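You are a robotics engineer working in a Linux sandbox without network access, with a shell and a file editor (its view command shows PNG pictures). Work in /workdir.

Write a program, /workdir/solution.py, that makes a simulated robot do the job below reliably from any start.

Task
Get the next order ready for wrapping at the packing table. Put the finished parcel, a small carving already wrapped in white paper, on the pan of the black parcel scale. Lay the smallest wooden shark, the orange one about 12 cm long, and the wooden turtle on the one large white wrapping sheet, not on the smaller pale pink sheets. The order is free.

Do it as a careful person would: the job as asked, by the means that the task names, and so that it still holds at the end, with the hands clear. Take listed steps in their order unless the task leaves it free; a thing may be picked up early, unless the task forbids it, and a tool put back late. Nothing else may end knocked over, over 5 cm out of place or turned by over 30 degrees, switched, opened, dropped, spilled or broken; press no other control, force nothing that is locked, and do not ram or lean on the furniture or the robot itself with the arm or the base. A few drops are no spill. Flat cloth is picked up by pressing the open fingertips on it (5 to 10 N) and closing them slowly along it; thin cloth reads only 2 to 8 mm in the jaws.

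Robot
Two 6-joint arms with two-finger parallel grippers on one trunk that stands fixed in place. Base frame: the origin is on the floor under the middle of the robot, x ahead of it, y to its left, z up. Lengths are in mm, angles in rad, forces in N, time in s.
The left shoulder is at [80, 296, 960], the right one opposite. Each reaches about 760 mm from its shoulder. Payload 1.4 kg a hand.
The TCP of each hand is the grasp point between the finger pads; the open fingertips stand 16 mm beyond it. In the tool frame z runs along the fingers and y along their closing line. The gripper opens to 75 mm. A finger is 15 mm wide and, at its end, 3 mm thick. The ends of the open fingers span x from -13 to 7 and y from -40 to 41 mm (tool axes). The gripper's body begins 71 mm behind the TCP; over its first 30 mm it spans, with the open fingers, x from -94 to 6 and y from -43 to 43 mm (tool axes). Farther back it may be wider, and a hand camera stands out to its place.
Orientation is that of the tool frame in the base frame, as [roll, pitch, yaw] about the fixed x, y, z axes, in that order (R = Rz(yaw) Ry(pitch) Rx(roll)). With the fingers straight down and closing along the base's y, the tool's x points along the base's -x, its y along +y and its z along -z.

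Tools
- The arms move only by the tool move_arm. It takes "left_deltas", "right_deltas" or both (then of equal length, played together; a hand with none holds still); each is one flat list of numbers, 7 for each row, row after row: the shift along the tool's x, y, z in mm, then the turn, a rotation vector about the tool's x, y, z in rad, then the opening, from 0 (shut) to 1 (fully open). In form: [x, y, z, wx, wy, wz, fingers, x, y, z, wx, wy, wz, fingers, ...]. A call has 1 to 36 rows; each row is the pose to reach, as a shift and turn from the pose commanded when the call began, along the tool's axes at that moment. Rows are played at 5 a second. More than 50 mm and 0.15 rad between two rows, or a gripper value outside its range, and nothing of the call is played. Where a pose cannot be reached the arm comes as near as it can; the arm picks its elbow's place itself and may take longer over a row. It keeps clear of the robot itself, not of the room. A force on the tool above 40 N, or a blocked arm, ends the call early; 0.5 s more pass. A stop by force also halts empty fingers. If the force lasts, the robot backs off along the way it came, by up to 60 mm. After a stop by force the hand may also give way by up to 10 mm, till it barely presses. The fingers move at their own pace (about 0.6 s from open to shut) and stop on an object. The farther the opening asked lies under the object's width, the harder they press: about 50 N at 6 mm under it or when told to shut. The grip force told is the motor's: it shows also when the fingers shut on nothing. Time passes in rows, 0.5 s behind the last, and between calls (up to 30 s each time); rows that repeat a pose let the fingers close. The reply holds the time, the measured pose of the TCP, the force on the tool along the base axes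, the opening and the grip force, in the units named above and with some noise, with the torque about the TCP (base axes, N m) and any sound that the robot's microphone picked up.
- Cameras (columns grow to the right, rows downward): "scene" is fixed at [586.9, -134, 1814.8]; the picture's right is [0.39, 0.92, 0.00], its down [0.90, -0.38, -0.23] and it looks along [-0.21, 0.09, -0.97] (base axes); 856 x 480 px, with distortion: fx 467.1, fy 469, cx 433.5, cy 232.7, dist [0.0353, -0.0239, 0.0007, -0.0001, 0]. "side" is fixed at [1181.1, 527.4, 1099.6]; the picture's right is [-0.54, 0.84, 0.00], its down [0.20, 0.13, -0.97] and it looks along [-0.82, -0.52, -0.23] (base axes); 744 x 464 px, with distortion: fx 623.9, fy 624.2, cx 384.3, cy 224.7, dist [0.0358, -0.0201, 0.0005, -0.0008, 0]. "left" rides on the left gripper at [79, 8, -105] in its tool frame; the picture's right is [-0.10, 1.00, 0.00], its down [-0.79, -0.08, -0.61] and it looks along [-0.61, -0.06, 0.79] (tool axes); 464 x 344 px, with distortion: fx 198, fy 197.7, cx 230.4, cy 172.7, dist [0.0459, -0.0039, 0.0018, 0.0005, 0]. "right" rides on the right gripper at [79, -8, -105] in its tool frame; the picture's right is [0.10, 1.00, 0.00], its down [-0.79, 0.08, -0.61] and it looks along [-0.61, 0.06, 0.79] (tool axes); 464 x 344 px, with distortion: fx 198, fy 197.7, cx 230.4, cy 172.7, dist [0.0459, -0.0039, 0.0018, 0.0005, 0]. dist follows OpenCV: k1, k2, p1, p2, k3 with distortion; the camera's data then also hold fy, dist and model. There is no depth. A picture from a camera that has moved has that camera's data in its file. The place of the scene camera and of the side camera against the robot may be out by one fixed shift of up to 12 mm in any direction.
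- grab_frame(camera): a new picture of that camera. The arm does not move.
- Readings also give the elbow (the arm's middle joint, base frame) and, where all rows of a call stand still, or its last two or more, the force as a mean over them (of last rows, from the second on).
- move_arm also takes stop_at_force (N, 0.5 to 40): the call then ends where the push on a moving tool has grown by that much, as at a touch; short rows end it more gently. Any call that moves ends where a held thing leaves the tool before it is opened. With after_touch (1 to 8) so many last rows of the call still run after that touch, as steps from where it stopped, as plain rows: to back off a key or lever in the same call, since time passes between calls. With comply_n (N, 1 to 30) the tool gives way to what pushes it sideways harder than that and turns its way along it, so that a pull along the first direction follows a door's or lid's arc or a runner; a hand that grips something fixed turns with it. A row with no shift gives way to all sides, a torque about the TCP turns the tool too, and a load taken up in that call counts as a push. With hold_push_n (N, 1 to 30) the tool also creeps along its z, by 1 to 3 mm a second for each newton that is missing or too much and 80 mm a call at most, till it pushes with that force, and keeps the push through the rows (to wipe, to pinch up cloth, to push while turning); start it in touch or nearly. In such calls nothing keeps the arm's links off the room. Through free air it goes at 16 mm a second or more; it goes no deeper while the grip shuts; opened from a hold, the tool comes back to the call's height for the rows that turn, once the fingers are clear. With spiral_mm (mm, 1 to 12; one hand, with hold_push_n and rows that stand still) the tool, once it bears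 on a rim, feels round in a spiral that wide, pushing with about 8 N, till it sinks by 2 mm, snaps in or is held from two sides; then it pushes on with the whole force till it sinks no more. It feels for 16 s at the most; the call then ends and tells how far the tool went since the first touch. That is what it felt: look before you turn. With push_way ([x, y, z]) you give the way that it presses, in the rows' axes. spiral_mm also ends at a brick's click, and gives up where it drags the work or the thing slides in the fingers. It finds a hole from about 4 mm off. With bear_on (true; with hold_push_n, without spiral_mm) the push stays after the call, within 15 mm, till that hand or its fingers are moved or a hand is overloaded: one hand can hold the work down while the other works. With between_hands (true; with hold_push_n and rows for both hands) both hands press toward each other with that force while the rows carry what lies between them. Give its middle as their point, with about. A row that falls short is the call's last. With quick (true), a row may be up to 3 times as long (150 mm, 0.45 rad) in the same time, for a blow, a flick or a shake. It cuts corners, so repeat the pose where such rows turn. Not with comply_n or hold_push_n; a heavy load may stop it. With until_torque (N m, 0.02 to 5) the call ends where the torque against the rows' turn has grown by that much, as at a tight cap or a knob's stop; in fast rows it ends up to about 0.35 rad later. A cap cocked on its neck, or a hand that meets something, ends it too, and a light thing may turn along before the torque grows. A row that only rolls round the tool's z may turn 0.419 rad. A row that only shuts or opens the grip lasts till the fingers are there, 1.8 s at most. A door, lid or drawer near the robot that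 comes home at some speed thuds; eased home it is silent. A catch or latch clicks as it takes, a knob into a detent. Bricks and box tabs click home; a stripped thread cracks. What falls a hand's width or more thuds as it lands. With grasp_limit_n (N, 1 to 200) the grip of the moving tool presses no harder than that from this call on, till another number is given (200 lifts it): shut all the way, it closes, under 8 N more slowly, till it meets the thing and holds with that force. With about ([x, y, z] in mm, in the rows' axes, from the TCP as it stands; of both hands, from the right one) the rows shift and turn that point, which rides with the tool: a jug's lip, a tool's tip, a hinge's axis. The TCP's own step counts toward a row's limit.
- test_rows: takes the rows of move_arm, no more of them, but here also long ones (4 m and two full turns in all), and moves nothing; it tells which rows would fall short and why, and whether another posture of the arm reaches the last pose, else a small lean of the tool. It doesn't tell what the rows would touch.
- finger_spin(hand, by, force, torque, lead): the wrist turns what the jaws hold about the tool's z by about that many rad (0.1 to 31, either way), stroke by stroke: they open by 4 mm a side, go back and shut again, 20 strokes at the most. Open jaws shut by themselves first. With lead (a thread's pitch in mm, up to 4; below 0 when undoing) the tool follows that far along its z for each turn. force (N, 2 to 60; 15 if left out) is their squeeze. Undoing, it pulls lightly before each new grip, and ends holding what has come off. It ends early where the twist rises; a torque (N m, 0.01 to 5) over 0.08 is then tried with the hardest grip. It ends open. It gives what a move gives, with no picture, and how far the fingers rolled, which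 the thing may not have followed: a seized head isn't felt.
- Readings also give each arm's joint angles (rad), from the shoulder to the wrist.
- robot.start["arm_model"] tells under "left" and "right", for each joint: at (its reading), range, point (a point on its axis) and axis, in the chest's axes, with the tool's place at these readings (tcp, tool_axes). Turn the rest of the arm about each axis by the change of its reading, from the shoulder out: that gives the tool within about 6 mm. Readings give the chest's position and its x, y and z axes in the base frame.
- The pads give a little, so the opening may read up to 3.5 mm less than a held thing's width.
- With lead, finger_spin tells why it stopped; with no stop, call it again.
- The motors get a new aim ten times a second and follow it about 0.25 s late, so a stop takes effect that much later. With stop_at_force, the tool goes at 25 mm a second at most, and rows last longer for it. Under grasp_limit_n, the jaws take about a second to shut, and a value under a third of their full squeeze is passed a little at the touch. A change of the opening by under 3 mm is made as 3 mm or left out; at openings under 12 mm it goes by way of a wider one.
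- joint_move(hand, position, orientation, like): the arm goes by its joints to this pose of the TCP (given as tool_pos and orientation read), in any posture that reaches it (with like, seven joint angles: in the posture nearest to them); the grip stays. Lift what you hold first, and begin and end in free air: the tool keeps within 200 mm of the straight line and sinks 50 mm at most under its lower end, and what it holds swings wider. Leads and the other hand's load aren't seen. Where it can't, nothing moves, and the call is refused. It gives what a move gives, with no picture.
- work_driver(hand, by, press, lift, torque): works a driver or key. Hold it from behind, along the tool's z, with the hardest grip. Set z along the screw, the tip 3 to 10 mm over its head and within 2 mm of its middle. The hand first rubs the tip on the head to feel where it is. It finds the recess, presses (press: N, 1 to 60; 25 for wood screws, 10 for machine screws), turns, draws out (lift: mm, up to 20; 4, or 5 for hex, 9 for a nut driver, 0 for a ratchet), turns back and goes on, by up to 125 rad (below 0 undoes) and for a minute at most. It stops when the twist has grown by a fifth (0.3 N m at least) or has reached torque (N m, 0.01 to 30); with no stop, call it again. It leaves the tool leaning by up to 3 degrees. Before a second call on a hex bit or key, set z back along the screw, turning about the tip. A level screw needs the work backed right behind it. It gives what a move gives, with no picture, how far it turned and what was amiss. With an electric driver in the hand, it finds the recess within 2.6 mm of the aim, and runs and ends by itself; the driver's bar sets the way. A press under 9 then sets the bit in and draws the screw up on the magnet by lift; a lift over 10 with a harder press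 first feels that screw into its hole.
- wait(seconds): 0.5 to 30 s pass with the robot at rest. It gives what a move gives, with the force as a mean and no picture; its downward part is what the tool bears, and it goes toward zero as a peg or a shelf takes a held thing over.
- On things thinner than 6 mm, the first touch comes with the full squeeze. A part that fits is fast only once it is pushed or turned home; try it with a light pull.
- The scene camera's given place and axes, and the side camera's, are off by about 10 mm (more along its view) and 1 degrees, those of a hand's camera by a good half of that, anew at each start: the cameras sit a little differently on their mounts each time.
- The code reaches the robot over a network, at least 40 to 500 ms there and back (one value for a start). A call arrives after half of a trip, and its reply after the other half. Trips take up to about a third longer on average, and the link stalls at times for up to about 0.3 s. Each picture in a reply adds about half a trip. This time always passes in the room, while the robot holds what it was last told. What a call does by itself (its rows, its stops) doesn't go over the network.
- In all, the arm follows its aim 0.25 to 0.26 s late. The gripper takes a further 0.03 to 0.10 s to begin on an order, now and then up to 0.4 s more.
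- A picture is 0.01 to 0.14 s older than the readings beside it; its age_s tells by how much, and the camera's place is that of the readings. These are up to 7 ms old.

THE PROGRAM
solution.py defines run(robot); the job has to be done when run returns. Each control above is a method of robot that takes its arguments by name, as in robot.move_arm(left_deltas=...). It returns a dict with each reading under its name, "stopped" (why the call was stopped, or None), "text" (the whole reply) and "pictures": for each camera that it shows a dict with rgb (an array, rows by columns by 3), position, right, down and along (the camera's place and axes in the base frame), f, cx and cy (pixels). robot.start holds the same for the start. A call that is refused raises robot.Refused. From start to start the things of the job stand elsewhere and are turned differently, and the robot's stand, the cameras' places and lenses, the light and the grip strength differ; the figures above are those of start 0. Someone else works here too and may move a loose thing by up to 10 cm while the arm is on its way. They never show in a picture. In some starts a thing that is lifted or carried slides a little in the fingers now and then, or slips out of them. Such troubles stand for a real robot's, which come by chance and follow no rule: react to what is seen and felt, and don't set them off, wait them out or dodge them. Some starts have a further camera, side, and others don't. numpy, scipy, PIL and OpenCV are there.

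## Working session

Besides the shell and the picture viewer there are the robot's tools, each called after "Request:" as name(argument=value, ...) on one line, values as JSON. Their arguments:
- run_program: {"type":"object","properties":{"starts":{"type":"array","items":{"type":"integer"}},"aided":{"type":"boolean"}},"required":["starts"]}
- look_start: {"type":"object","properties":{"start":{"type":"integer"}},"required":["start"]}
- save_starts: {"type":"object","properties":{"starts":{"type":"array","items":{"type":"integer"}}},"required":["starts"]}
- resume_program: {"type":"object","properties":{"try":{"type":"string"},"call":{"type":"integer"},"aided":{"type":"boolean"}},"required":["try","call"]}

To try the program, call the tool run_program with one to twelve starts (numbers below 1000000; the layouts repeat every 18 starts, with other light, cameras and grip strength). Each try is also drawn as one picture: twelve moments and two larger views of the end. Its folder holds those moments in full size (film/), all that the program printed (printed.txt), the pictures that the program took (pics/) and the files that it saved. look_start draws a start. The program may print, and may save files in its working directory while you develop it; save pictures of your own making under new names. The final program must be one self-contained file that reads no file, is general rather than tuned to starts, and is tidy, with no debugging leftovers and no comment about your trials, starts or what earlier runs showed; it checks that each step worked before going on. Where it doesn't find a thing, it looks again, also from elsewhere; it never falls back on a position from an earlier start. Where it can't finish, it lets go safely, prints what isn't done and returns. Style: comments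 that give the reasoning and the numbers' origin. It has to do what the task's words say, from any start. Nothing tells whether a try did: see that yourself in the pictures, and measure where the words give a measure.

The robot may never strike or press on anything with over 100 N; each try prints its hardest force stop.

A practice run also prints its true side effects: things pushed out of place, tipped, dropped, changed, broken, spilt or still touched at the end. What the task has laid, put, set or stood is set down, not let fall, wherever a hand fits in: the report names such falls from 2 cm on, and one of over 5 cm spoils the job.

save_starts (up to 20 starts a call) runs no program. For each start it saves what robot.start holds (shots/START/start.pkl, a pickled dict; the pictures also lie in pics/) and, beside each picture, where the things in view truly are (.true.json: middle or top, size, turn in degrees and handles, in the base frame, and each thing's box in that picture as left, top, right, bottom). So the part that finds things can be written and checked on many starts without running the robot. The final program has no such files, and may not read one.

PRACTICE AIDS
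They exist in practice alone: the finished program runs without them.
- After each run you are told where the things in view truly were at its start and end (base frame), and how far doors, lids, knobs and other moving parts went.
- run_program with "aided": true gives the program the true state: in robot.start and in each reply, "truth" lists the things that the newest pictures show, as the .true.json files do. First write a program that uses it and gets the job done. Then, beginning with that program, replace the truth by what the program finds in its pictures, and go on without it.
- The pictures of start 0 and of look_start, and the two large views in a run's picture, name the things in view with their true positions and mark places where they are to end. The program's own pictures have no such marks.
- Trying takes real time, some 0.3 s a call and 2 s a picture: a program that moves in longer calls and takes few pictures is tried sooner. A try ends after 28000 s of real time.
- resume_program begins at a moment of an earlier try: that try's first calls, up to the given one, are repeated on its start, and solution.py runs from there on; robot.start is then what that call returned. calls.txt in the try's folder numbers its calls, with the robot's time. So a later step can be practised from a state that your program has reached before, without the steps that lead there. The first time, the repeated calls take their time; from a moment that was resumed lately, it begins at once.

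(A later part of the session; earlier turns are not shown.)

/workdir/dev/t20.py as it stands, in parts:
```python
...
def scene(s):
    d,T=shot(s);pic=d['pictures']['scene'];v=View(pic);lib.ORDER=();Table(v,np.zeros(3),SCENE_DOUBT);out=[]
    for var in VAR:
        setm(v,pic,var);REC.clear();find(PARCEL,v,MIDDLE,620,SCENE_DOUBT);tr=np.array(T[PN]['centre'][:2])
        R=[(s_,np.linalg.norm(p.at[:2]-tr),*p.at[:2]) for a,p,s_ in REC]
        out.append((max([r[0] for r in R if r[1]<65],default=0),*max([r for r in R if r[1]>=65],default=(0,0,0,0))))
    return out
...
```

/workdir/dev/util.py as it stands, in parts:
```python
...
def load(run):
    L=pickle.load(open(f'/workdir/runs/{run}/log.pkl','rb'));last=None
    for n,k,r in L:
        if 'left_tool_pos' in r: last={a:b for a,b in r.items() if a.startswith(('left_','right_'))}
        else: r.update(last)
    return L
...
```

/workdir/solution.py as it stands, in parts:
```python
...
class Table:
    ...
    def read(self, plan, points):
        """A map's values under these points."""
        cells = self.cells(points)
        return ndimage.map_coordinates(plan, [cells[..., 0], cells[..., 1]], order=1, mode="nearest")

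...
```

```bash
cd /workdir; cat src/60_plan.py src/70_job.py; cat build.sh
```

```text
# ---------------------------------------------------------------- planning
#
# Each choice is the cheapest of many candidates.  A cost of 1 is a small
# drawback; what cannot be done costs IMPOSSIBLE.

IMPOSSIBLE = 1e4
HOVER = 95.0                      # over the grip: high enough to clear the heap and see 10 cm all round
CARRY = 29.0                      # low, so that a slip does no harm, yet clear if it slides 2 cm in the fingers


def short_of(values, wanted, least):
    """The cost of having less room than wanted: 9 at the least that will do."""
    return (3 * np.maximum(wanted - values, 0) / (wanted - least)) ** 2 + IMPOSSIBLE * (values < least)


def fingertips(opening):
    half = 37.5 * opening + 2
    return np.array([[x, side * y, z, 3] for x, y, z in ((-5, half, 14), (5, half, 14), (-20, half + 6, -11), (4, half + 6, -11))
                     for side in (1, -1)], float)


def hardship(arm, table, stances, balls, but):
    """The cost of stances near the arm's limits, or that bring the hand or these balls near something."""
    cost = short_of(arm.slack(stances), 50, 6)
    if table is not None:
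        balls = np.r_[HAND, balls]
        points = carried(stances, balls[:, :3])
        cost += short_of(table.gaps(points, balls[:, 3], but), 30, -6)
        cost += short_of((points[..., 2] - balls[:, 3])[..., :len(HAND)].min(axis=-1) - table.level, 35, 10)
    return cost


def grip_stances(thing, along, twist, lean, roll):
    """Stances in the thing's frame: the fingers' axis through its waist, the lower tip just off the table."""
    tips = np.maximum(thing.tip_height, 2 + 37.5 * thing.opening * np.abs(np.sin(roll)))
    z = tips + 16 * np.cos(lean) + 6.5 * np.abs(np.sin(lean))
    stances = np.stack(np.broadcast_arrays(along, 0, 12, twist, lean, roll), axis=-1).astype(float)
    return drawn_back(stances, (z - 12)[..., None])


def on_thing(grips, at, yaw):
    """Stances given in the frame of a thing that lies there, in the base frame."""
    x, y, cos, sin = grips[..., 0], grips[..., 1], np.cos(yaw), np.sin(yaw)
    return np.stack(np.broadcast_arrays(
        at[..., 0] + x * cos - y * sin, at[..., 1] + x * sin + y * cos, at[..., 2] + grips[..., 2],
        yaw + grips[..., 3], grips[..., 4], grips[..., 5]), axis=-1)


def resting_places(table, thing):
    """Places and yaws where the thing would be as the task wants it, with a cost for each."""
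    yaws = np.arange(0, 360, 15) * DEG
    if thing is PARCEL:
        scale = table.where(SCALE)
        # Square to the pan it leaves the most room all round.
        return np.tile(scale.place(PAN), (len(yaws), 1)), scale.yaw + yaws, np.sin(2 * yaws) ** 2
    spots = level_grid(XS, YS, TABLE_Z)[::5, ::5][table.sheet[::5, ::5] > thing.radius] + table.shift
    at, yaws = np.repeat(spots, len(yaws), axis=0), np.tile(yaws, len(spots))
    corners = on_thing(np.c_[thing.footprint, 0 * thing.footprint], at[:, None], yaws[:, None])[..., :3]
    cost = short_of(table.read(table.sheet, corners).min(axis=1), 60, 12)
    cost += short_of(table.gaps(corners, 0, [thing]), 50, 10)
    for other in (SHARK, TURTLE):
        if other is not thing and other in table.poses and not table.in_place(other):
            away = np.linalg.norm(at - table.where(other).at, axis=1)
            cost += (away.max() - away) / 60                   # leave the near side to the one still to come
    keep = cost < IMPOSSIBLE
    return at[keep], yaws[keep], cost[keep]


def choose_place(arm, table, thing, grip, places):
    """The cost and the stance of the best set-down from this grip."""
    at, yaws, cost = places
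    # A thing gripped with some roll settles square between the jaws or rocks level on release.
    stances = arm.unwound(on_thing(grip * [1, 1, 1, 1, 1, 0], at, yaws))
    near = arm.slack(stances) > 0
    if not near.any():
        return IMPOSSIBLE, None
    stances, tips = stances[near], fingertips(thing.opening)
    # The scale is what the parcel is set on, not something to keep off.
    but = (thing, SCALE) if thing is PARCEL else (thing,)
    cost = cost[near] + hardship(arm, table, stances, tips, but) + hardship(arm, table, raised(stances, CARRY), tips, but) / 3
    return cost.min(), stances[cost.argmin()]


def choose_grip(arm, table, thing):
    """The cost of the best way to take the thing and set it down, and the grip in the thing's frame."""
    pose = table.where(thing)
    along, flip, twist, lean, roll = np.array(list(product(
        thing.grip_at, (0, 180), (0, -7, 7, -14, 14), range(-15, 46, 5), (0, -5, 5, -10, 10, -16, 16, -24, 24)))).T
    grips = grip_stances(thing, along, (flip + twist) * DEG, lean * DEG, roll * DEG)
    stances = arm.unwound(on_thing(grips, pose.at, pose.yaw))
    tips = fingertips(thing.opening)
    cost = ((along - thing.grip_at[0]) / 12) ** 2 + (twist / 5) ** 2 + (lean / 22) ** 2 + (roll / 4) ** 2
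    cost += np.abs(stances[:, 3] - arm.stance[3]) / 2          # no needless turn
    under = SCALE if table.floor_at(pose.at) > TABLE_Z else None
    cost += hardship(arm, table, stances, tips, (thing, under))
    for lifted in (raised(stances, CARRY), drawn_back(stances, HOVER)):
        cost += hardship(arm, table, lifted, tips, (thing, under)) / 3
    places = resting_places(table, thing)
    best_cost, best, tried = IMPOSSIBLE / 3, None, set()
    for number in np.argsort(cost):
        if cost[number] >= best_cost:
            break
        if lean[number] not in tried:                          # where it can be set down depends on the lean
            tried.add(lean[number])
            total = cost[number] + choose_place(arm, table, thing, grips[number], places)[0]
            if total < best_cost:
                best_cost, best = total, grips[number]
    return best_cost, best


def choose_way(arm, table, start, goal, balls, but=(), over_table=False):
    """The cost and the corner of the best way of two straight legs."""
    start, goal = arm.unwound(start), arm.unwound(goal)
    steps = np.arange(-200, 201, 25)
    dx, dy, turned, high = np.array(list(product(steps, steps, (0.5, 0, 1), {0, 0 if over_table else abs(goal[2] - start[2]) / 2}))).T
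    corners = np.c_[(start + goal)[:3] / 2 + np.c_[dx, dy, high], start[3:] + turned[:, None] * (goal - start)[3:]]
    ways = np.concatenate([np.linspace(start, corners, 10)[1:], np.linspace(corners, goal, 10)[1:-1]])
    length = np.linalg.norm((corners - start)[:, :3], axis=1) + np.linalg.norm((goal - corners)[:, :3], axis=1)
    cost = hardship(arm, table, ways, balls, but)
    if over_table:                # what slips must not land on the floor
        cost += short_of(table.read(table.top, ways), 70, -15)
    cost = (1 + cost.mean(axis=0)) * (length + 50) / 100 + np.abs(turned - 0.5) / 5 + np.hypot(dx, dy) / 1000
    return cost.min(), corners[cost.argmin()]


# ---------------------------------------------------------------- the job

SQUEEZE = 22                      # N: ample for some 100 g, and gentle on paper and fins
TRIES = 6                         # for each thing
LOOKOUTS = (("left", 400, 480), ("left", 420, 280), ("left", 400, 90), ("right", 400, -90), ("right", 440, -250))


class Job:
    def __init__(self, robot):
        self.robot = robot
        self.arms = {side: Arm(robot, side) for side in PARKED}
        self.table = None
        self.anchored = False     # whether the scene camera's error has been measured

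    def travel(self, arm, goal):
        """Takes an empty hand to a stance in free air."""
        if arm.slack(goal) < -10:
            raise Setback("it is out of reach")
        if np.linalg.norm((goal - arm.stance)[:3]) > 40:
            arm.move(choose_way(arm, self.table, arm.stance, goal, fingertips(1))[1])
        arm.move(goal)

    def park(self):
        for side, arm in self.arms.items():
            arm.slant = np.eye(3)
            if np.linalg.norm((PARKED[side] - arm.stance)[:3]) > 25:
                self.travel(arm, PARKED[side])

    def survey(self):
        """Draws the table anew, and sends the hands to look for what the scene camera doesn't show."""
        self.park()
        view = View(self.robot.grab_frame(camera="scene")["pictures"]["scene"])
        self.table = table = Table(view, SCENE_DOUBT, self.table)
        for side, x, y in LOOKOUTS:
            missing = [thing for thing in (SCALE, *ORDER) if thing not in table.poses]
            if not missing and table.sheet is not None:
                break
            self.travel(self.arms[side], np.array([x, y, TABLE_Z + 220, 0, 5 * DEG, 0]))
            view = self.arms[side].look()
            view.camera = view.camera.shifted(-table.shift)
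            closer = Table(view, HAND_DOUBT, table)
            for thing in missing:
                if thing in closer.poses:
                    table.enter(thing, closer.where(thing))
            if table.sheet is None:
                table.sheet = closer.sheet
        self.park()

    def check_scale(self):
        """Finds the scale with the hand's camera.  That also tells the scene camera's error."""
        if SCALE not in self.table.poses:
            raise Setback("the scale is not to be seen")
        arm, expected = self.arms["right"], self.table.where(SCALE)
        if not self.anchored:     # the fingers show best against the pale cloth and sheet, away from the carton
            self.travel(arm, np.r_[expected.at + [-25, 140, 215], 30 * DEG, 0, 0])
            arm.look()
        self.travel(arm, np.r_[expected.at + [-25, 20, 215], 0, 0, 0])      # the whole scale in view, the hand above the carton
        seen = arm.sight(SCALE, expected)
        if seen is None:
            raise Setback("the hand's camera doesn't show the scale")
        self.table.shift = self.table.shift + (seen.at - expected.at) * [1, 1, 0]
        self.table.enter(SCALE, seen)
        self.anchored = True

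    def aim(self, thing):
        """Brings the better placed hand over the thing, and returns that arm and its grip."""
        table = self.table
        plans = [(*choose_grip(arm, table, thing), arm) for arm in self.arms.values()]
        _, grip, arm = min(plans, key=lambda plan: plan[0])
        for number in range(4):
            if grip is None:
                raise Setback("no grip can be reached")
            expected = table.where(thing)
            for height in (HOVER, HOVER + 70):     # from higher up the hand's shade falls elsewhere
                self.travel(arm, drawn_back(on_thing(grip, expected.at, expected.yaw), height))
                seen = arm.sight(thing, expected)
                if seen:
                    break
            else:
                raise Setback("the hand's camera doesn't show it")
            off, turned = (seen.at - expected.at) * [1, 1, 0], abs(wrap(seen.yaw - expected.yaw))
            if number == 0 and thing is not PARCEL and np.linalg.norm(off) < 30:
                table.shift = table.shift + off    # far from the scale, the camera's error is a little different
            table.enter(thing, seen)
            if number > 0 and np.linalg.norm(off) < 12 and turned < 6 * DEG:
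                return arm, grip
            grip = choose_grip(arm, table, thing)[1]
        raise Setback("it doesn't lie still")

    def take(self, arm, thing, grip):
        """Comes down round the thing, looking again on the way, and shuts the fingers."""
        pose = self.table.where(thing)
        arm.opening = thing.opening
        arm.settle(drawn_back(on_thing(grip, pose.at, pose.yaw), thing.height + 8), (6, 6, 5))
        pose = arm.sight(thing, pose, tracking=True)
        if pose is None:
            raise Setback("it is no longer where it was")
        height_only = (np.inf, np.inf, thing.leeway[2])        # so low, a shift would drag the fingertips
        for _ in range(3):
            goal = on_thing(grip, pose.at, pose.yaw)
            arm.move(raised(goal, 6), pace=10)
            if arm.reading.at[2] > goal[2] + 20:
                raise Setback("the fingers came down on something")
            arm.trim(goal, height_only)
            seen = arm.sight(thing, pose, tracking=True)
            # Once the fingers are round the parcel they hide much of it; the grip's width will tell.
            if seen is None and thing is not PARCEL:
                raise Setback("it is no longer where it was")
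            pose = seen or pose
            goal = on_thing(grip, pose.at, pose.yaw)
            arm.trim(goal, height_only)                        # too high, the jaws ride up a round back
            miss = pose.local(arm.reading.at) - grip[:3]
            if (np.abs(miss) < np.add(thing.leeway, (0, 0, 3))).all():
                break
            arm.move(raised(arm.stance, 15), pace=10)
            arm.settle(drawn_back(goal, 15), (4, 4, 5))
        else:
            raise Setback("the fingers don't come round it")
        arm.set_fingers(0, rows=6, grasp_limit_n=SQUEEZE)
        if abs(arm.width - thing.width) > 9:
            raise Setback(f"the grip is {arm.width:.0f} mm wide, not about {thing.width:.0f}")
        arm.held = thing
        self.table.enter(thing, pose)
        return grip + [miss[0], 0, miss[2], 0, 0, 0]           # the jaws centre it, but only sideways

    def carry(self, arm, thing, grip):
        """Takes the held thing to its place, low over the table and round what stands there."""
        table = self.table
        _, goal = choose_place(arm, table, thing, grip, resting_places(table, thing))
        if goal is None:
            raise Setback("its place cannot be reached")
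        start = arm.stance
        balls = np.r_[fingertips(thing.width / 75), np.c_[pose_of(grip).local(thing.footprint), np.zeros(16)]]
        ways = []
        low, but = (CARRY + PAN[2], (thing, SCALE)) if thing is PARCEL else (CARRY, (thing,))
        for height, cost in ((low, 0), (low + HEAP_HEIGHT, 300)):      # over the top only where there is no way round
            above, over = (raised(end, TABLE_Z + height - table.floor_at(end[:3])) for end in (start, goal))
            way_cost, corner = choose_way(arm, table, above, over, balls, but, over_table=True)
            ways.append((cost + way_cost, above, corner, over))
        _, above, corner, over = min(ways, key=lambda way: way[0])
        arm.settle(above, (20, 20, 6), pace=10)
        for stance in (corner, over):
            arm.move(stance, pace=18, leg=75)
        arm.trim(over, (5, 5, 8))
        return goal[2]

    def let_go(self, arm, expected=TABLE_Z + 25):
        """Sets down what the hand holds, and draws it back clear of the table."""
        if arm.held:
            arm.touch_down(expected)
            arm.held = None
        if arm.opening == 0 and arm.width > 8:
            arm.set_fingers(min(1.0, (arm.width + 20) / 75))               # no wider, for the tips may touch the sheet
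        height = TABLE_Z + HOVER + 20 - arm.reading.at[2]
        if height > 10:
            arm.move(raised(arm.stance, height), pace=15, leg=60)       # straight up, or the tips drag the sheet
        if arm.opening < 1:
            arm.set_fingers(1.0, rows=1)

    def put_in_place(self, thing):
        if thing is PARCEL or not self.anchored and SCALE in self.table.poses:
            self.check_scale()
        if thing not in self.table.poses:
            raise Setback("it is not to be seen")
        if thing is not PARCEL and self.table.sheet is None:
            raise Setback("the white sheet is not to be seen")
        arm, grip = self.aim(thing)
        grip = self.take(arm, thing, grip)
        self.let_go(arm, self.carry(arm, thing, grip))

    def recover(self):
        """Empties both hands and lifts them, whatever has gone wrong."""
        for arm in self.arms.values():
            for _ in range(3):
                try:
                    self.let_go(arm)
                    break
                except Setback as setback:
                    print(f"{arm.side} hand: {setback}")


def run(robot):
    job = Job(robot)
    tries = dict.fromkeys(ORDER, 0)
    waiting, fallen = list(ORDER), set()
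    for _ in range(TRIES * len(ORDER) + 1):
        thing = None
        try:
            job.survey()
            waiting = [thing for thing in ORDER if not job.table.in_place(thing)]
            # What has fallen is laid down anew, even if it fell into its place.
            to_do = [thing for thing in ORDER if (thing in waiting or thing in fallen) and tries[thing] < TRIES]
            if not to_do:
                break
            thing = min(to_do, key=tries.get)
            tries[thing] += 1
            fallen.discard(thing)
            job.put_in_place(thing)
        except Setback as setback:
            print(f"{thing.name if thing else 'looking round'}: {setback}")
            if isinstance(setback, Slip):
                fallen.add(thing)
            job.recover()
    if waiting:
        print("Not done:", ", ".join(f"the {thing.name} is not in its place" for thing in waiting))
    else:
        print("Done: the parcel is on the scale, the shark and the turtle are on the white sheet.")
#!/bin/bash
cd /workdir
if [ "$1" = dev ]; then cat src/*.py dev/devwrap.py > solution.py
elif [ "$1" = stress ]; then (cat src/*.py; echo "STRESS=$2"; cat dev/stress.py dev/devwrap.py) > solution.py
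else cat src/*.py > solution.py; fi
python -c "import ast;ast.parse(open('/workdir/solution.py').read())" && wc -l solution.py
```

```bash
cd /workdir; ./build.sh dev; cat dev/sv.py; echo ------; cat dev/lib.py; echo ------; cat dev/util.py; echo -----; cat dev/devwrap.py; echo; ls dev; ls runs
```

```text
1229 solution.py
"""sv.py [code] : scene detection over the saved pictures"""
import sys;sys.path.insert(0,'/workdir/dev')
from util import *
import lib
from lib import *
from multiprocessing import Pool
S=pickle.load(open('/workdir/dev/scene.pkl','rb'))
for c in sys.argv[1:]: exec(c,lib.__dict__)
REC=[];f0=lib.find
def rec(th,v,near,r,d,*a):
    o=f0(th,v,near,r,Doubt(d.height,d.tilt,1),*a);REC.extend((th,f,near[2]) for f in o);return [f for f in o if f.share>th.least_share[v.close]-d.lenience]
lib.find=rec
def one(c):
    REC.clear();T=c['truth'];v=lib.View(c['pic']);t=lib.Table(v,lib.SCENE_DOUBT);out={}
    for th in (SCALE,*lib.ORDER):
        if th.name not in T: continue
        tr=np.array(T[th.name]['centre'][:2]);R=[(np.linalg.norm(f.pose.at[:2]-tr),f.share-(dullness(v,f.pose) if th is PARCEL else 0),f.pose.at) for a,f,z in REC if a is th and (t.inside(f.pose.at)>-65 if th is SCALE else t.bears(f.pose,z))]
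        fa=max([(s,*at[:2].astype(int)) for d,s,at in R if d>=65],default=(0,0,0))
        out[th.name]=(max([s for d,s,_ in R if d<65],default=0),fa[0],th in t.poses and np.linalg.norm(t.poses[th].at[:2]-tr)<65,*fa[1:])
    out['sheet']=t.sheet is not None
    return c['name'].replace('_start','_'),out
if __name__=='__main__':
    with Pool(2) as p: res=p.map(one,S)
    pickle.dump(res,open('/workdir/dev/sv.pkl','wb'))
    for n,g in product(('scale','parcel','shark','turtle'),'s0'):
        a=np.array([o[n] for k,o in res if n in o and k[0]==g],float);nm=[k for k,o in res if n in o and k[0]==g]
        if not nm: continue
        print(n,'found',int(a[:,2].sum()),'of',len(a),'true low',*[f'{nm[i]}:{a[i,0]:.2f}' for i in np.argsort(a[:,0])[:5]],'\n    false high',*[f'{nm[i]}:{a[i,1]:.2f}@{a[i,3]:.0f},{a[i,4]:.0f}' for i in np.argsort(-a[:,1])[:5]])
    print('no sheet',[k for k,o in res if not o['sheet']])
------
import glob as _g
exec(''.join(open(f).read() for f in sorted(_g.glob('/workdir/src/*.py'))))
------
import pickle, json, glob, numpy as np, cv2
from scipy.spatial.transform import Rotation as Rot
np.set_printoptions(precision=2, suppress=True, linewidth=170)
def rv(v): return Rot.from_rotvec(v).as_matrix()
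def Kof(p): return np.array([[p['f'],0,p['cx']],[0,p.get('fy',p['f']),p['cy']],[0,0,1]])
def pose(p): return np.stack([p['right'],p['down'],p['along']],1),np.array(p['position'],float)
def proj(p,X,R=None,c=None):
    if R is None:R,c=pose(p)
    Xc=(np.asarray(X,float)-c)@R
    x=Xc[...,0]/Xc[...,2];y=Xc[...,1]/Xc[...,2];r2=x*x+y*y
    k1,k2,p1,p2,k3=p['dist'];g=1+r2*(k1+r2*(k2+r2*k3))
    u=np.stack([p['f']*(x*g+2*p1*x*y+p2*(r2+2*x*x))+p['cx'],p['fy']*(y*g+p1*(r2+2*y*y)+2*p2*x*y)+p['cy']],-1)
    u[(Xc[...,2]<1)|(r2>2.6)]=-1e4
    return u
def rays(p,uv):
    n=cv2.undistortPointsIter(np.asarray(uv,float).reshape(-1,1,2),Kof(p),np.array(p['dist'],float),None,None,(3,30,1e-6)).reshape(-1,2)
    d=np.c_[n,np.ones(len(n))];return d/np.linalg.norm(d,axis=1)[:,None]
def ortho(p,x0,x1,y0,y1,z,s=1.,R=None,c=None):
    X,Y=np.meshgrid(np.arange(x0,x1,1/s),np.arange(y0,y1,1/s),indexing='ij')
    u=proj(p,np.stack([X,Y,np.full_like(X,z)],-1),R,c).astype(np.float32)
    return cv2.remap(p['rgb'],u[...,0],u[...,1],cv2.INTER_CUBIC)
def shot(s):
    d=pickle.load(open(f'/workdir/shots/{s}/start.pkl','rb'));T={}
    for f in glob.glob(f'/workdir/shots/{s}/pics/*.true.json'):
        for t in json.load(open(f))['things']: T[t['name']]=t
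    return d,T
def grid(ims,cols,out,rgb=True):
    H=max(i.shape[0] for i in ims); W=max(i.shape[1] for i in ims)
    rows=(len(ims)+cols-1)//cols
    M=np.zeros((rows*H,cols*W,3),np.uint8)
    for k,i in enumerate(ims):
        if i.ndim==2:i=np.dstack([i]*3)
        M[k//cols*H:k//cols*H+i.shape[0],k%cols*W:k%cols*W+i.shape[1]]=i
    cv2.imwrite(out,M[:,:,::-1] if rgb else M)
def rect(t):
    a=np.radians(t['yaw']);R=np.array([[np.cos(a),-np.sin(a)],[np.sin(a),np.cos(a)]])
    return (np.array([[1,1],[1,-1],[-1,-1],[-1,1]])*np.array(t['size'][:2])/2)@R.T+t.get('centre',t.get('top'))[:2]
def load(run):
    L=pickle.load(open(f'/workdir/runs/{run}/log.pkl','rb'));last=None
    for n,k,r in L:
        if 'left_tool_pos' in r: last={a:b for a,b in r.items() if a.startswith(('left_','right_'))}
        else: r.update(last)
    return L
def overlay(L,th,p,v,rgb,size=300,pad=30,label=''):
    loc,nr=L['outline'](th,p,v,2.0);px=v.project(p.place(loc));q=px.clip([0,0],rgb.shape[1::-1]);c=(q.max(0)+q.min(0))/2;k=size/(np.ptp(q,axis=0).max()+pad)
    im=cv2.warpAffine(rgb,np.array([[k,0,size/2-k*c[0]],[0,k,size/2-k*c[1]]]),(size,size),flags=cv2.INTER_CUBIC)
    for q in (px-c)*k+size/2: cv2.circle(im,(int(round(q[0])),int(round(q[1]))),1,(0,255,255),-1)
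    cv2.putText(im,label,(3,14),0,.45,(0,255,0),1)
    return im
-----


# ---- development log
import pickle as _pk, time as _time, sys as _sys
class _Log:
    def __init__(s,robot):
        s.r=robot; s.start=robot.start; s.Refused=robot.Refused; s.L=[('start',{},robot.start)]; s.N=[]
    def __getattr__(s,n):
        f=getattr(s.r,n)
        def g(*a,**k):
            fr=_sys._getframe(1);st=[]
            while fr and fr.f_code.co_name!='_run':
                if fr.f_code.co_name not in('w','run'): st.append(fr.f_code.co_name)
                fr=fr.f_back
            r=f(*a,**k); r['stack']='<'.join(st[:4]); s.L.append((n,k,r)); return r
        return g
_LOG=[None]
def _plain(x):
    if isinstance(x,Pose): return ('pose',x.at.copy(),x.axes.copy())
    if isinstance(x,Thing): return x.name
    if isinstance(x,Shape): return next((t.name for t in (SCALE,*ORDER) if x in t.shapes),'fingers')
    if isinstance(x,(list,tuple)): return [_plain(y) for y in x]
    if isinstance(x,(Arm,)): return x.side
    if isinstance(x,(View,Table)): return None
    return x
def _note(*a): _LOG[0].N.append((len(_LOG[0].L)-1,*_plain(a)))
def _wrap(name,after,owner=None):
    f=getattr(owner,name) if owner else globals()[name]
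    def w(*a,**k):
        r=f(*a,**k); after(r,*a,**k); return r
    if owner: setattr(owner,name,w)
    else: globals()[name]=w
_wrap('refine',lambda r,th,p,v,*a:_note('refine',th,r.pose,r.share,v.camera))
_wrap('sight',lambda r,s,th,e,*a,**k:_note('sight',s,th,e,r,s.slant.copy(),s.reading,s.eye),Arm)
_wrap('move',lambda r,s,g,*a,**k:_note('move',s,s.unwound(g),s.stance),Arm)
_wrap('choose_grip',lambda r,a,t,th,*x:_note('grip',a,th,r))
_wrap('choose_way',lambda r,a,t,s,g,*x,**k:_note('way',a,s,g,r))
_wrap('survey',lambda r,s,*a:_note('survey',[(t,s.table.where(t)) for t in s.table.poses],s.table.shift),Job)
_run0=run
def _run(robot):
    _LOG[0]=_Log(robot);t=_time.time()
    try: _run0(_LOG[0])
    finally:
        _pk.dump(_LOG[0].L,open('log.pkl','wb'));_pk.dump(_LOG[0].N,open('notes.pkl','wb'))
def run(robot): _run(robot)

a.png
b.png
ba.py
camfit.py
collect.py
devwrap.py
ed.py
feas.py
fing.py
fshow.py
gs.py
hand.pkl
hm.py
hv.pkl
hv.py
kin_test.py
lib.py
logmont.py
m0.png
m1.png
m2.png
mkset.py
mont.py
ms.py
pa.py
pm.py
ps.pkl
ps.py
pv.pkl
pv.py
replay.py
res.py
sc.py
scene.pkl
sf.py
shapes0.py
shark.pkl
shark.png
shark.txt
show.py
sl.py
ss.pkl
ss.py
stress.py
summ.py
sv.out
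sv.pkl
sv.py
t1.py
t10.py
t11.py
t12.py
t13.py
t14.py
t15.py
t16.py
t17.py
t18.py
t19.py
t2.py
t20.py
t21.py
t22.py
t3.py
t4.py
t5.py
t6.py
t7.py
t8.py
t9.py
tagmont.py
tags.py
tell.py
track.py
turtle.pkl
turtle.png
turtle.txt
util.py
varA.py
views.pkl
wl.py
x1.py
x2.py
x_base.py
x_plan.py
002_start0
003_start0
003_start13
003_start5
006_start0
006_start2
006_start9
007_start0
007_start2
007_start7
007_start9
008_start0
008_start1
008_start3
008_start4
008_start6
008_start7
009_start10
009_start11
009_start12
009_start13
009_start14
009_start15
009_start16
009_start17
009_start5
009_start8
010_start11
010_start12
010_start15
010_start2
010_start5
010_start8
011_start19
011_start21
011_start23
011_start24
011_start28
011_start8
012_start20
012_start21
012_start22
012_start25
012_start27
012_start29
012_start30
012_start32
013_start0
013_start26
013_start30
013_start33
013_start38
013_start42
013_start47
013_start56
```

```bash
cd /workdir; export OMP_NUM_THREADS=1 OPENBLAS_NUM_THREADS=1; sed -i 's/(dullness(v,f.pose) if/(t.dullness(v,f.pose) if/' dev/sv.py; sed -i 's/[^.]dullness(v/ t.dullness(v/' dev/sf.py; cat dev/mkset.py; python -c "
import pickle;S=pickle.load(open('dev/scene.pkl','rb'));print(len(S))"; (time timeout 560 python dev/sv.py) 2>&1 | tail -30
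```

```text
"""collects logged hand views and scene views into dev/hand.pkl, dev/scene.pkl"""
import sys,os;sys.path.insert(0,'/workdir/dev')
from util import *
NM={'wooden orange shark carving':'shark','wooden turtle carving':'turtle','carving wrapped in paper':'parcel','parcel scale':'scale','white wrapping sheet':'sheet'}
H=[];S=[]
for s in range(58):
    d,T=shot(s);S.append(dict(name=f's{s}',pic=d['pictures']['scene'],truth={NM[k]:v for k,v in T.items() if k in NM}))
for d in sorted(glob.glob('/workdir/runs/*')):
    run=os.path.basename(d)
    if int(run[:3])<7 or not os.path.exists(d+'/notes.pkl'): continue
    L=load(run);N=pickle.load(open(d+'/notes.pkl','rb'));T={};TT=[]
    for n,k,r in L:
        for t in r.get('truth',[]):
            if t['name'] in NM: T[NM[t['name']]]=t
        TT.append(dict(T))
    if not T: continue
    seen=set()
    for i,(n,k,r) in enumerate(L):
        if k.get('camera')=='scene':
            key=str([(np.round(np.array(t['centre'])/5)).tolist() for t in TT[i].values()])
            if key in seen: continue
            seen.add(key);S.append(dict(name=f'{run}#{i}',pic=r['pictures']['scene'],truth=TT[i]))
    for x in N:
        if x[1]!='sight': continue
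        i,_,side,th,e,res,slant,reading,eye=x[:9]
        F=[y for y in N if y[0]==i and y[1]=='refine' and y[2]!='fingers']
        if not F or eye is None: continue
        r=L[i][2];best=max(F,key=lambda y:y[4])
        H.append(dict(name=f'{run}#{i}',pic=r['pictures'][side],camera=F[0][5][1:],eye=eye[1:],width=r[side+'_grip_width'],thing=th,expected=e[1:],
                      tracking='take' in r['stack'],found=res is not None,best=best[3][1:],share=best[4],truth=TT[i].get(th)))
pickle.dump(H,open('/workdir/dev/hand.pkl','wb'));pickle.dump(S,open('/workdir/dev/scene.pkl','wb'))
print(len(H),len(S))
292

real	9m20.018s
user	0m0.270s
sys	0m0.366s
```

```bash
cd /workdir; export OMP_NUM_THREADS=1 OPENBLAS_NUM_THREADS=1; pkill -f dev/sv.py; nohup python dev/sv.py > dev/sv.out 2>&1 &
cd /workdir; cat dev/collect.py; cat dev/stress.py; cat dev/track.py; cat dev/res.py
```

```text
# ---- development: lays the parcel on and by the sheet and takes pictures of it
def run(robot):
    job=Job(robot);R=np.random.default_rng(int(robot.start['pictures']['scene']['rgb'].sum()%100000));arm=job.arms['right']
    job.survey();job.check_scale();t=job.table;OUT=[]
    sheet=next(x for x in robot.start['truth'] if x['name']=='white wrapping sheet');sc=np.array(sheet.get('centre',sheet.get('top')))
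    def truth(): 
        r=robot.grab_frame(camera='scene');return r,next(x for x in r['truth'] if x['name']=='carving wrapped in paper')
    try:
        for k,(lo,hi) in enumerate(((-235,-195),(-190,-160),(-150,-90))):
            try:
                _,grip=job.aim(PARCEL);grip=job.take(arm,PARCEL,grip)
            except Setback as e:
                print('retry',e);job.recover();_,grip=job.aim(PARCEL);grip=job.take(arm,PARCEL,grip)
            for _ in range(500):
                at=np.array([sc[0]+R.uniform(-30,110),sc[1]+R.uniform(lo,hi),TABLE_Z]);yaw=R.uniform(0,2*np.pi)
                g=arm.unwound(on_thing(grip*[1,1,1,1,1,0],at,yaw))
                if abs(g[3]-arm.stance[3])<1 and hardship(arm,t,g[None],fingertips(1),(PARCEL,))[0]<8 and t.gaps(Pose.lying(*at[:2],yaw).place(PARCEL.footprint),0,[PARCEL])>15: break
            else: print('no place');job.recover();continue
            arm.move(raised(arm.stance,25),pace=10);arm.move(raised(g,25),pace=15);arm.move(raised(g,10),pace=10);job.let_go(arm,g[2])
            t.enter(PARCEL,Pose.lying(*at[:2],yaw));job.park()
            r,T=truth();OUT.append(dict(kind='scene',pic=r['pictures']['scene'],truth=T,sheet=sheet))
            def shot(kind,stance):
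                if arm.slack(stance)<0 or hardship(arm,t,stance[None],fingertips(1),())[0]>50: return
                job.travel(arm,stance);v=arm.look()
                OUT.append(dict(kind=kind,pic=_LOG[0].L[-1][2]['pictures']['right'],camera=(v.camera.at,v.camera.axes),clear=v.clear>0,truth=T,level=t.level,stance=arm.stance))
            for side,x,y in LOOKOUTS[3:]: shot('lookout',np.array([x,y,TABLE_Z+220,0,5*DEG,0]))
            for h in (HOVER+70,HOVER,HOVER+70,HOVER):
                a=R.uniform(0,7);d=R.uniform(0,90)*np.array([np.cos(a),np.sin(a),0])
                shot('hover',drawn_back(on_thing(grip,at+d,yaw+R.uniform(-.4,.4)),h))
    except Setback as e: print('stop',e);job.recover()
    finally: _pk.dump(OUT,open('white.pkl','wb'))


# ---- development: lets go of each thing once, somewhere on its way or near its start
_DONE=set();_RNG=[None];_JOB=[None]
_init0=Job.__init__
def _init(s,robot):
    _init0(s,robot);_JOB[0]=s;_RNG[0]=np.random.default_rng(int(abs(robot.start['left_tool_pos'][0]*10))+int(robot.start['pictures']['scene']['rgb'].sum()%1000))
Job.__init__=_init
_carry0=Job.carry;_move0=Arm.move;_PLAN=[None]
def _carry(s,arm,thing,grip):
    R=_RNG[0];_PLAN[0]=None
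    if thing not in _DONE and thing.name in STRESS:
        _DONE.add(thing)
        if R.random()<STRESS[thing.name]:
            t=s.table;p=t.where(thing)
            for _ in range(200):
                a=R.uniform(0,2*np.pi) if thing is not PARCEL or R.random()<.4 else R.uniform(1,2.1);d=R.uniform(50,100)*np.array([np.cos(a),np.sin(a),0]);g=arm.stance+np.r_[d,R.uniform(-.4,.4),0,0]
                pts=p.place(thing.footprint)+d
                if t.gaps(pts,0,[thing])>8 and t.read(t.top,pts).min()>0 and hardship(arm,t,g[None],fingertips(.7),(thing,))[0]<100: break
            else: return _carry0(s,arm,thing,grip)
            arm.move(raised(arm.stance,25),pace=10);arm.move(raised(g,25),pace=15);arm.move(raised(g,10),pace=10);s.let_go(arm,g[2])
            raise Setback(f'TEST shifted by {d[:2].round()}')
        _PLAN[0]=[R.integers(2),R.uniform(.15,1)]
    return _carry0(s,arm,thing,grip)
Job.carry=_carry
def _move(s,goal,pace=35,leg=400):
    P=_PLAN[0]
    if P and leg==75:
        if P[0]==0:
            _PLAN[0]=None;st=s.stance;_move0(s,st+(s.unwound(goal)-st)*P[1],pace,leg)
            w=s.width;s.held=None;s.set_fingers(min(1,(w+14)/75));raise Slip('TEST let go')
        P[0]-=1
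    return _move0(s,goal,pace,leg)
Arm.move=_move
"""track.py prefix : what the truth tells of each run"""
import sys,os;sys.path.insert(0,'/workdir/dev')
from util import *
NM={'wooden orange shark carving':'shark','wooden turtle carving':'turtle','carving wrapped in paper':'parcel','parcel scale':'scale','white wrapping sheet':'sheet'}
Z={'shark':768,'turtle':762,'parcel':766}
for d in sorted(glob.glob(f'/workdir/runs/{sys.argv[1]}*'),key=lambda d:(d.split('_start')[0],int(d.split('start')[-1]))):
    L=pickle.load(open(d+'/log.pkl','rb'));last={};top={};ev=[];first={}
    for i,(n,k,r) in enumerate(L):
        for t in r.get('truth',[]):
            if t['name'] not in NM: continue
            nm=NM[t['name']];v=np.array([*t['centre'],t.get('yaw',0),t.get('tilt',0)]).astype(int);first.setdefault(nm,v)
            if nm in Z: top[nm]=max(top.get(nm,0),int(v[2]-Z[nm]))
            if nm in last:
                o=last[nm];dd=np.linalg.norm((v-o)[:2]);held=nm in Z and 'carry' in r.get('stack','')
                if dd>12 and not held: ev.append(f'#{i} {nm} moved {o.tolist()}->{v.tolist()}')
                elif nm in Z and o[2]-v[2]>12 and 'left the tool' in (r.get('stopped') or '') or nm in Z and abs(v[4]-o[4])>20: ev.append(f'#{i} {nm} fell {o.tolist()}->{v.tolist()}')
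            last[nm]=v
    print(os.path.basename(d),'high',top,'pan miss',(last['parcel']-last['scale'])[:2]-[17,0],'sheet',(last['sheet']-first['sheet'])[:2],'scale',(last['scale']-first['scale'])[:2],*['\n    '+e for e in ev])
"""res.py prefix : a line for each run"""
import sys;sys.path.insert(0,'/workdir/dev')
from util import *
import re,os
for d in sorted(glob.glob(f'/workdir/runs/{sys.argv[1]}*'),key=lambda d:(d.split('_start')[0],int(d.split('start')[-1]))):
    P=open(d+'/printed.txt').read().strip().split('\n')
    print(os.path.basename(d),len(open(d+'/calls.txt').readlines()),'calls |',' | '.join(p[:70] for p in P))
```

```bash
cd /workdir; cat src/*.py dev/collect.py dev/devwrap.py > solution.py; python -c "import ast;ast.parse(open('/workdir/solution.py').read())"
```

```text
(no output)
```

Request:
run_program(starts=[47,0,38,42], aided=true)

```text
start 47: the program ran to its end; ended at 192 s after 155 calls; force stops 0; side effects: none; picture: runs/014_start47/film.png
truly, at the start (base frame, mm): carving wrapped in paper middle [642.0, -313.0, 766.0], turned 148.0 degrees; parcel scale pan top [447.0, -300.0, 767.0], turned -90.0 degrees; wooden orange shark carving middle [409.0, 375.0, 768.0], turned 119.0 degrees; white wrapping sheet middle [565.0, 49.0, 750.0], its own corners [[414.0, 248.0, 750.0], [448.0, -174.0, 750.0], [685.0, -157.0, 750.0], [717.0, 270.0, 751.0]], 100% lying open; wooden turtle carving middle [493.0, 524.0, 762.0], turned -104.0 degrees; parcel scale tare button middle [343.0, -355.0, 764.0], slid to -0.0 (shut 0.0, open 2.0); parcel scale middle [430.0, -300.0, 757.0], turned -90.0 degrees; wooden pale shark carving middle [652.0, 352.0, 781.0], turned 18.0 degrees; wooden humpback whale carving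 middle [666.0, 329.0, 769.0], turned 19.0 degrees; wooden dark shark carving middle [675.0, 387.0, 764.0], turned 7.0 degrees; large sealed carton middle [656.0, -597.0, 885.0], turned -86.0 degrees
truly, at the end (base frame, mm): carving wrapped in paper middle [550.0, -87.0, 766.0], turned 142.0 degrees; parcel scale pan top [447.0, -300.0, 767.0], turned -90.0 degrees; wooden orange shark carving middle [409.0, 375.0, 768.0], turned 119.0 degrees; white wrapping sheet middle [566.0, 48.0, 750.0], its own corners [[415.0, 247.0, 750.0], [448.0, -175.0, 750.0], [685.0, -159.0, 750.0], [718.0, 268.0, 751.0]], 100% lying open; wooden turtle carving middle [493.0, 524.0, 762.0], turned -104.0 degrees; parcel scale middle [430.0, -300.0, 757.0], turned -90.0 degrees; parcel scale tare button middle [343.0, -355.0, 764.0], slid to -0.0 (shut 0.0, open 2.0); wooden humpback whale carving middle [666.0, 329.0, 769.0], turned 19.0 degrees
truly, parts that move: parcel scale tare button slides from 0 (shut) to 2 (open) mm: -0 at the start, -0 to -0 on the way, -0 at the end; tall table carton front long flap turns from 0 (shut) to 110 (open) degrees: -0 at the start, -0 to -0 on the way, -0 at the end; tall table carton second short flap turns from 0 (shut) to 110 (open) degrees: -0 at the start, -0 to -0 on the way, -0 at the end; tall table carton first short flap turns from 0 (shut) to 110 (open) degrees: -0 at the start, -0 to -0 on the way, -0 at the end; tall table carton back long flap turns from 0 (shut) to 110 (open) degrees: -0 at the start, -0 to -0 on the way, -0 at the end; flat table carton second short flap turns from 0 (shut) to 110 (open) degrees: -0 at the start, -0 to -0 on the way, -0 at the end; flat table carton front long flap turns from 0 (shut) to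 110 (open) degrees: -0 at the start, -0 to -0 on the way, -0 at the end; flat table carton first short flap turns from 0 (shut) to 110 (open) degrees: -0 at the start, -0 to -0 on the way, -0 at the end

start 0: the program ran to its end; ended at 197 s after 162 calls; force stops 0; side effects: none; picture: runs/014_start0/film.png
truly, at the start (base frame, mm): carving wrapped in paper middle [634.0, -265.0, 766.0], turned 22.0 degrees; parcel scale pan top [447.0, -300.0, 767.0], turned -90.0 degrees; wooden orange shark carving middle [451.0, 328.0, 768.0], turned 2.0 degrees; white wrapping sheet middle [565.0, 49.0, 750.0], its own corners [[414.0, 248.0, 750.0], [448.0, -174.0, 750.0], [685.0, -157.0, 750.0], [717.0, 270.0, 751.0]], 100% lying open; wooden turtle carving middle [448.0, 418.0, 762.0], turned 173.0 degrees; parcel scale tare button middle [343.0, -355.0, 764.0], slid to -0.0 (shut 0.0, open 2.0); parcel scale middle [430.0, -300.0, 757.0], turned -90.0 degrees; wooden pale shark carving middle [652.0, 352.0, 781.0], turned 18.0 degrees; wooden humpback whale carving middle [666.0, 329.0, 769.0], turned 19.0 degrees; large sealed carton middle [656.0, -597.0, 885.0], turned -86.0 degrees; wooden dark shark carving middle [675.0, 387.0, 764.0], turned 7.0 degrees
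truly, at the end (base frame, mm): carving wrapped in paper middle [550.0, -89.0, 766.0], turned 16.0 degrees; parcel scale pan top [447.0, -300.0, 767.0], turned -90.0 degrees; wooden orange shark carving middle [451.0, 328.0, 768.0], turned 2.0 degrees; white wrapping sheet middle [562.0, 48.0, 750.0], its own corners [[415.0, 250.0, 750.0], [441.0, -173.0, 750.0], [678.0, -160.0, 750.0], [718.0, 266.0, 751.0]], 100% lying open; wooden turtle carving middle [448.0, 418.0, 762.0], turned 173.0 degrees; parcel scale middle [430.0, -300.0, 757.0], turned -90.0 degrees; parcel scale tare button middle [343.0, -355.0, 764.0], slid to -0.0 (shut 0.0, open 2.0); wooden humpback whale carving middle [666.0, 329.0, 769.0], turned 19.0 degrees; dark red pen middle [973.0, -163.0, 757.0], turned -102.0 degrees
truly, parts that move: parcel scale tare button slides from 0 (shut) to 2 (open) mm: -0 at the start, -0 to -0 on the way, -0 at the end; tall table carton front long flap turns from 0 (shut) to 110 (open) degrees: -0 at the start, -0 to -0 on the way, -0 at the end; tall table carton first short flap turns from 0 (shut) to 110 (open) degrees: -0 at the start, -0 to -0 on the way, -0 at the end; tall table carton back long flap turns from 0 (shut) to 110 (open) degrees: -0 at the start, -0 to -0 on the way, -0 at the end; tall table carton second short flap turns from 0 (shut) to 110 (open) degrees: -0 at the start, -0 to -0 on the way, -0 at the end; flat table carton second short flap turns from 0 (shut) to 110 (open) degrees: -0 at the start, -0 to -0 on the way, -0 at the end; flat table carton front long flap turns from 0 (shut) to 110 (open) degrees: -0 at the start, -0 to -0 on the way, -0 at the end

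start 38: the program ran to its end; ended at 180 s after 144 calls; force stops 0; side effects: none; picture: runs/014_start38/film.png
truly, at the start (base frame, mm): carving wrapped in paper middle [610.0, -335.0, 766.0], turned 151.0 degrees; parcel scale pan top [397.0, -300.0, 767.0], turned -90.0 degrees; wooden orange shark carving middle [402.0, 343.0, 768.0], turned 119.0 degrees; white wrapping sheet middle [515.0, 49.0, 750.0], its own corners [[364.0, 248.0, 750.0], [398.0, -174.0, 750.0], [635.0, -157.0, 750.0], [667.0, 270.0, 751.0]], 100% lying open; wooden turtle carving middle [370.0, 485.0, 762.0], turned -169.0 degrees; parcel scale tare button middle [293.0, -355.0, 764.0], slid to -0.0 (shut 0.0, open 2.0); parcel scale middle [380.0, -300.0, 757.0], turned -90.0 degrees; wooden humpback whale carving middle [616.0, 329.0, 769.0], turned 19.0 degrees; wooden pale shark carving middle [602.0, 352.0, 781.0], turned 18.0 degrees; large sealed carton middle [606.0, -597.0, 885.0], turned -86.0 degrees; wooden dark shark carving middle [625.0, 387.0, 764.0], turned 7.0 degrees
truly, at the end (base frame, mm): carving wrapped in paper middle [501.0, -47.0, 775.0], turned -161.0 degrees; parcel scale pan top [397.0, -300.0, 767.0], turned -90.0 degrees; wooden orange shark carving middle [402.0, 343.0, 768.0], turned 119.0 degrees; white wrapping sheet middle [518.0, 49.0, 750.0], its own corners [[364.0, 246.0, 750.0], [403.0, -176.0, 750.0], [640.0, -156.0, 750.0], [667.0, 272.0, 751.0]], 100% lying open; wooden turtle carving middle [370.0, 485.0, 762.0], turned -169.0 degrees; parcel scale middle [380.0, -300.0, 757.0], turned -90.0 degrees; parcel scale tare button middle [293.0, -355.0, 764.0], slid to -0.0 (shut 0.0, open 2.0)
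truly, parts that move: parcel scale tare button slides from 0 (shut) to 2 (open) mm: -0 at the start, -0 to -0 on the way, -0 at the end; tall table carton front long flap turns from 0 (shut) to 110 (open) degrees: -0 at the start, -0 to -0 on the way, -0 at the end; tall table carton first short flap turns from 0 (shut) to 110 (open) degrees: -0 at the start, -0 to -0 on the way, -0 at the end; tall table carton back long flap turns from 0 (shut) to 110 (open) degrees: -0 at the start, -0 to -0 on the way, -0 at the end; flat table carton front long flap turns from 0 (shut) to 110 (open) degrees: -0 at the start, -0 to -0 on the way, -0 at the end; tall table carton second short flap turns from 0 (shut) to 110 (open) degrees: -0 at the start, -0 to -0 on the way, -0 at the end; flat table carton back long flap turns from 0 (shut) to 110 (open) degrees: -0 at the start, -0 to -0 on the way, -0 at the end

start 42: the program ran to its end; ended at 204 s after 147 calls; force stops 0; side effects: none; picture: runs/014_start42/film.png
truly, at the start (base frame, mm): carving wrapped in paper middle [591.0, -298.0, 766.0], turned 176.0 degrees; parcel scale pan top [397.0, -300.0, 767.0], turned -90.0 degrees; wooden orange shark carving middle [416.0, 316.0, 768.0], turned -177.0 degrees; white wrapping sheet middle [515.0, 49.0, 750.0], its own corners [[364.0, 248.0, 750.0], [398.0, -174.0, 750.0], [635.0, -157.0, 750.0], [667.0, 270.0, 751.0]], 100% lying open; wooden turtle carving middle [380.0, 442.0, 762.0], turned -6.0 degrees; parcel scale tare button middle [293.0, -355.0, 764.0], slid to -0.0 (shut 0.0, open 2.0); parcel scale middle [380.0, -300.0, 757.0], turned -90.0 degrees; wooden humpback whale carving middle [616.0, 329.0, 769.0], turned 19.0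 degrees; wooden pale shark carving middle [602.0, 352.0, 781.0], turned 18.0 degrees; large sealed carton middle [606.0, -597.0, 885.0], turned -86.0 degrees; wooden dark shark carving middle [625.0, 387.0, 764.0], turned 7.0 degrees
truly, at the end (base frame, mm): carving wrapped in paper middle [543.0, -61.0, 766.0], turned -168.0 degrees; parcel scale pan top [397.0, -300.0, 767.0], turned -90.0 degrees; wooden orange shark carving middle [416.0, 316.0, 768.0], turned -177.0 degrees; white wrapping sheet middle [500.0, 54.0, 750.0], its own corners [[337.0, 243.0, 750.0], [397.0, -176.0, 750.0], [632.0, -144.0, 750.0], [638.0, 284.0, 751.0]], 100% lying open; wooden turtle carving middle [380.0, 442.0, 762.0], turned -6.0 degrees; parcel scale middle [380.0, -300.0, 757.0], turned -90.0 degrees; parcel scale tare button middle [293.0, -355.0, 764.0], slid to -0.0 (shut 0.0, open 2.0); wooden humpback whale carving middle [616.0, 329.0, 769.0], turned 19.0 degrees; dark red pen middle [923.0, -163.0, 757.0], turned -102.0 degrees; wooden pale shark carving middle [602.0, 352.0, 781.0], turned 18.0 degrees
truly, parts that move: parcel scale tare button slides from 0 (shut) to 2 (open) mm: -0 at the start, -0 to -0 on the way, -0 at the end; tall table carton front long flap turns from 0 (shut) to 110 (open) degrees: -0 at the start, -0 to -0 on the way, -0 at the end; tall table carton second short flap turns from 0 (shut) to 110 (open) degrees: -0 at the start, -0 to -0 on the way, -0 at the end; tall table carton first short flap turns from 0 (shut) to 110 (open) degrees: -0 at the start, -0 to -0 on the way, -0 at the end; tall table carton back long flap turns from 0 (shut) to 110 (open) degrees: -0 at the start, -0 to -0 on the way, -0 at the end; flat table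 carton second short flap turns from 0 (shut) to 110 (open) degrees: -0 at the start, -0 to -0 on the way, -0 at the end; flat table carton front long flap turns from 0 (shut) to 110 (open) degrees: -0 at the start, -0 to -0 on the way, -0 at the end; flat table carton first short flap turns from 0 (shut) to 110 (open) degrees: -0 at the start, -0 to -0 on the way, -0 at the end
```

```bash
cd /workdir; python dev/res.py 014; cat dev/sv.out
```

```text
014_start0 162 calls | 
014_start38 144 calls | 
014_start42 147 calls | 
014_start47 155 calls | 
```

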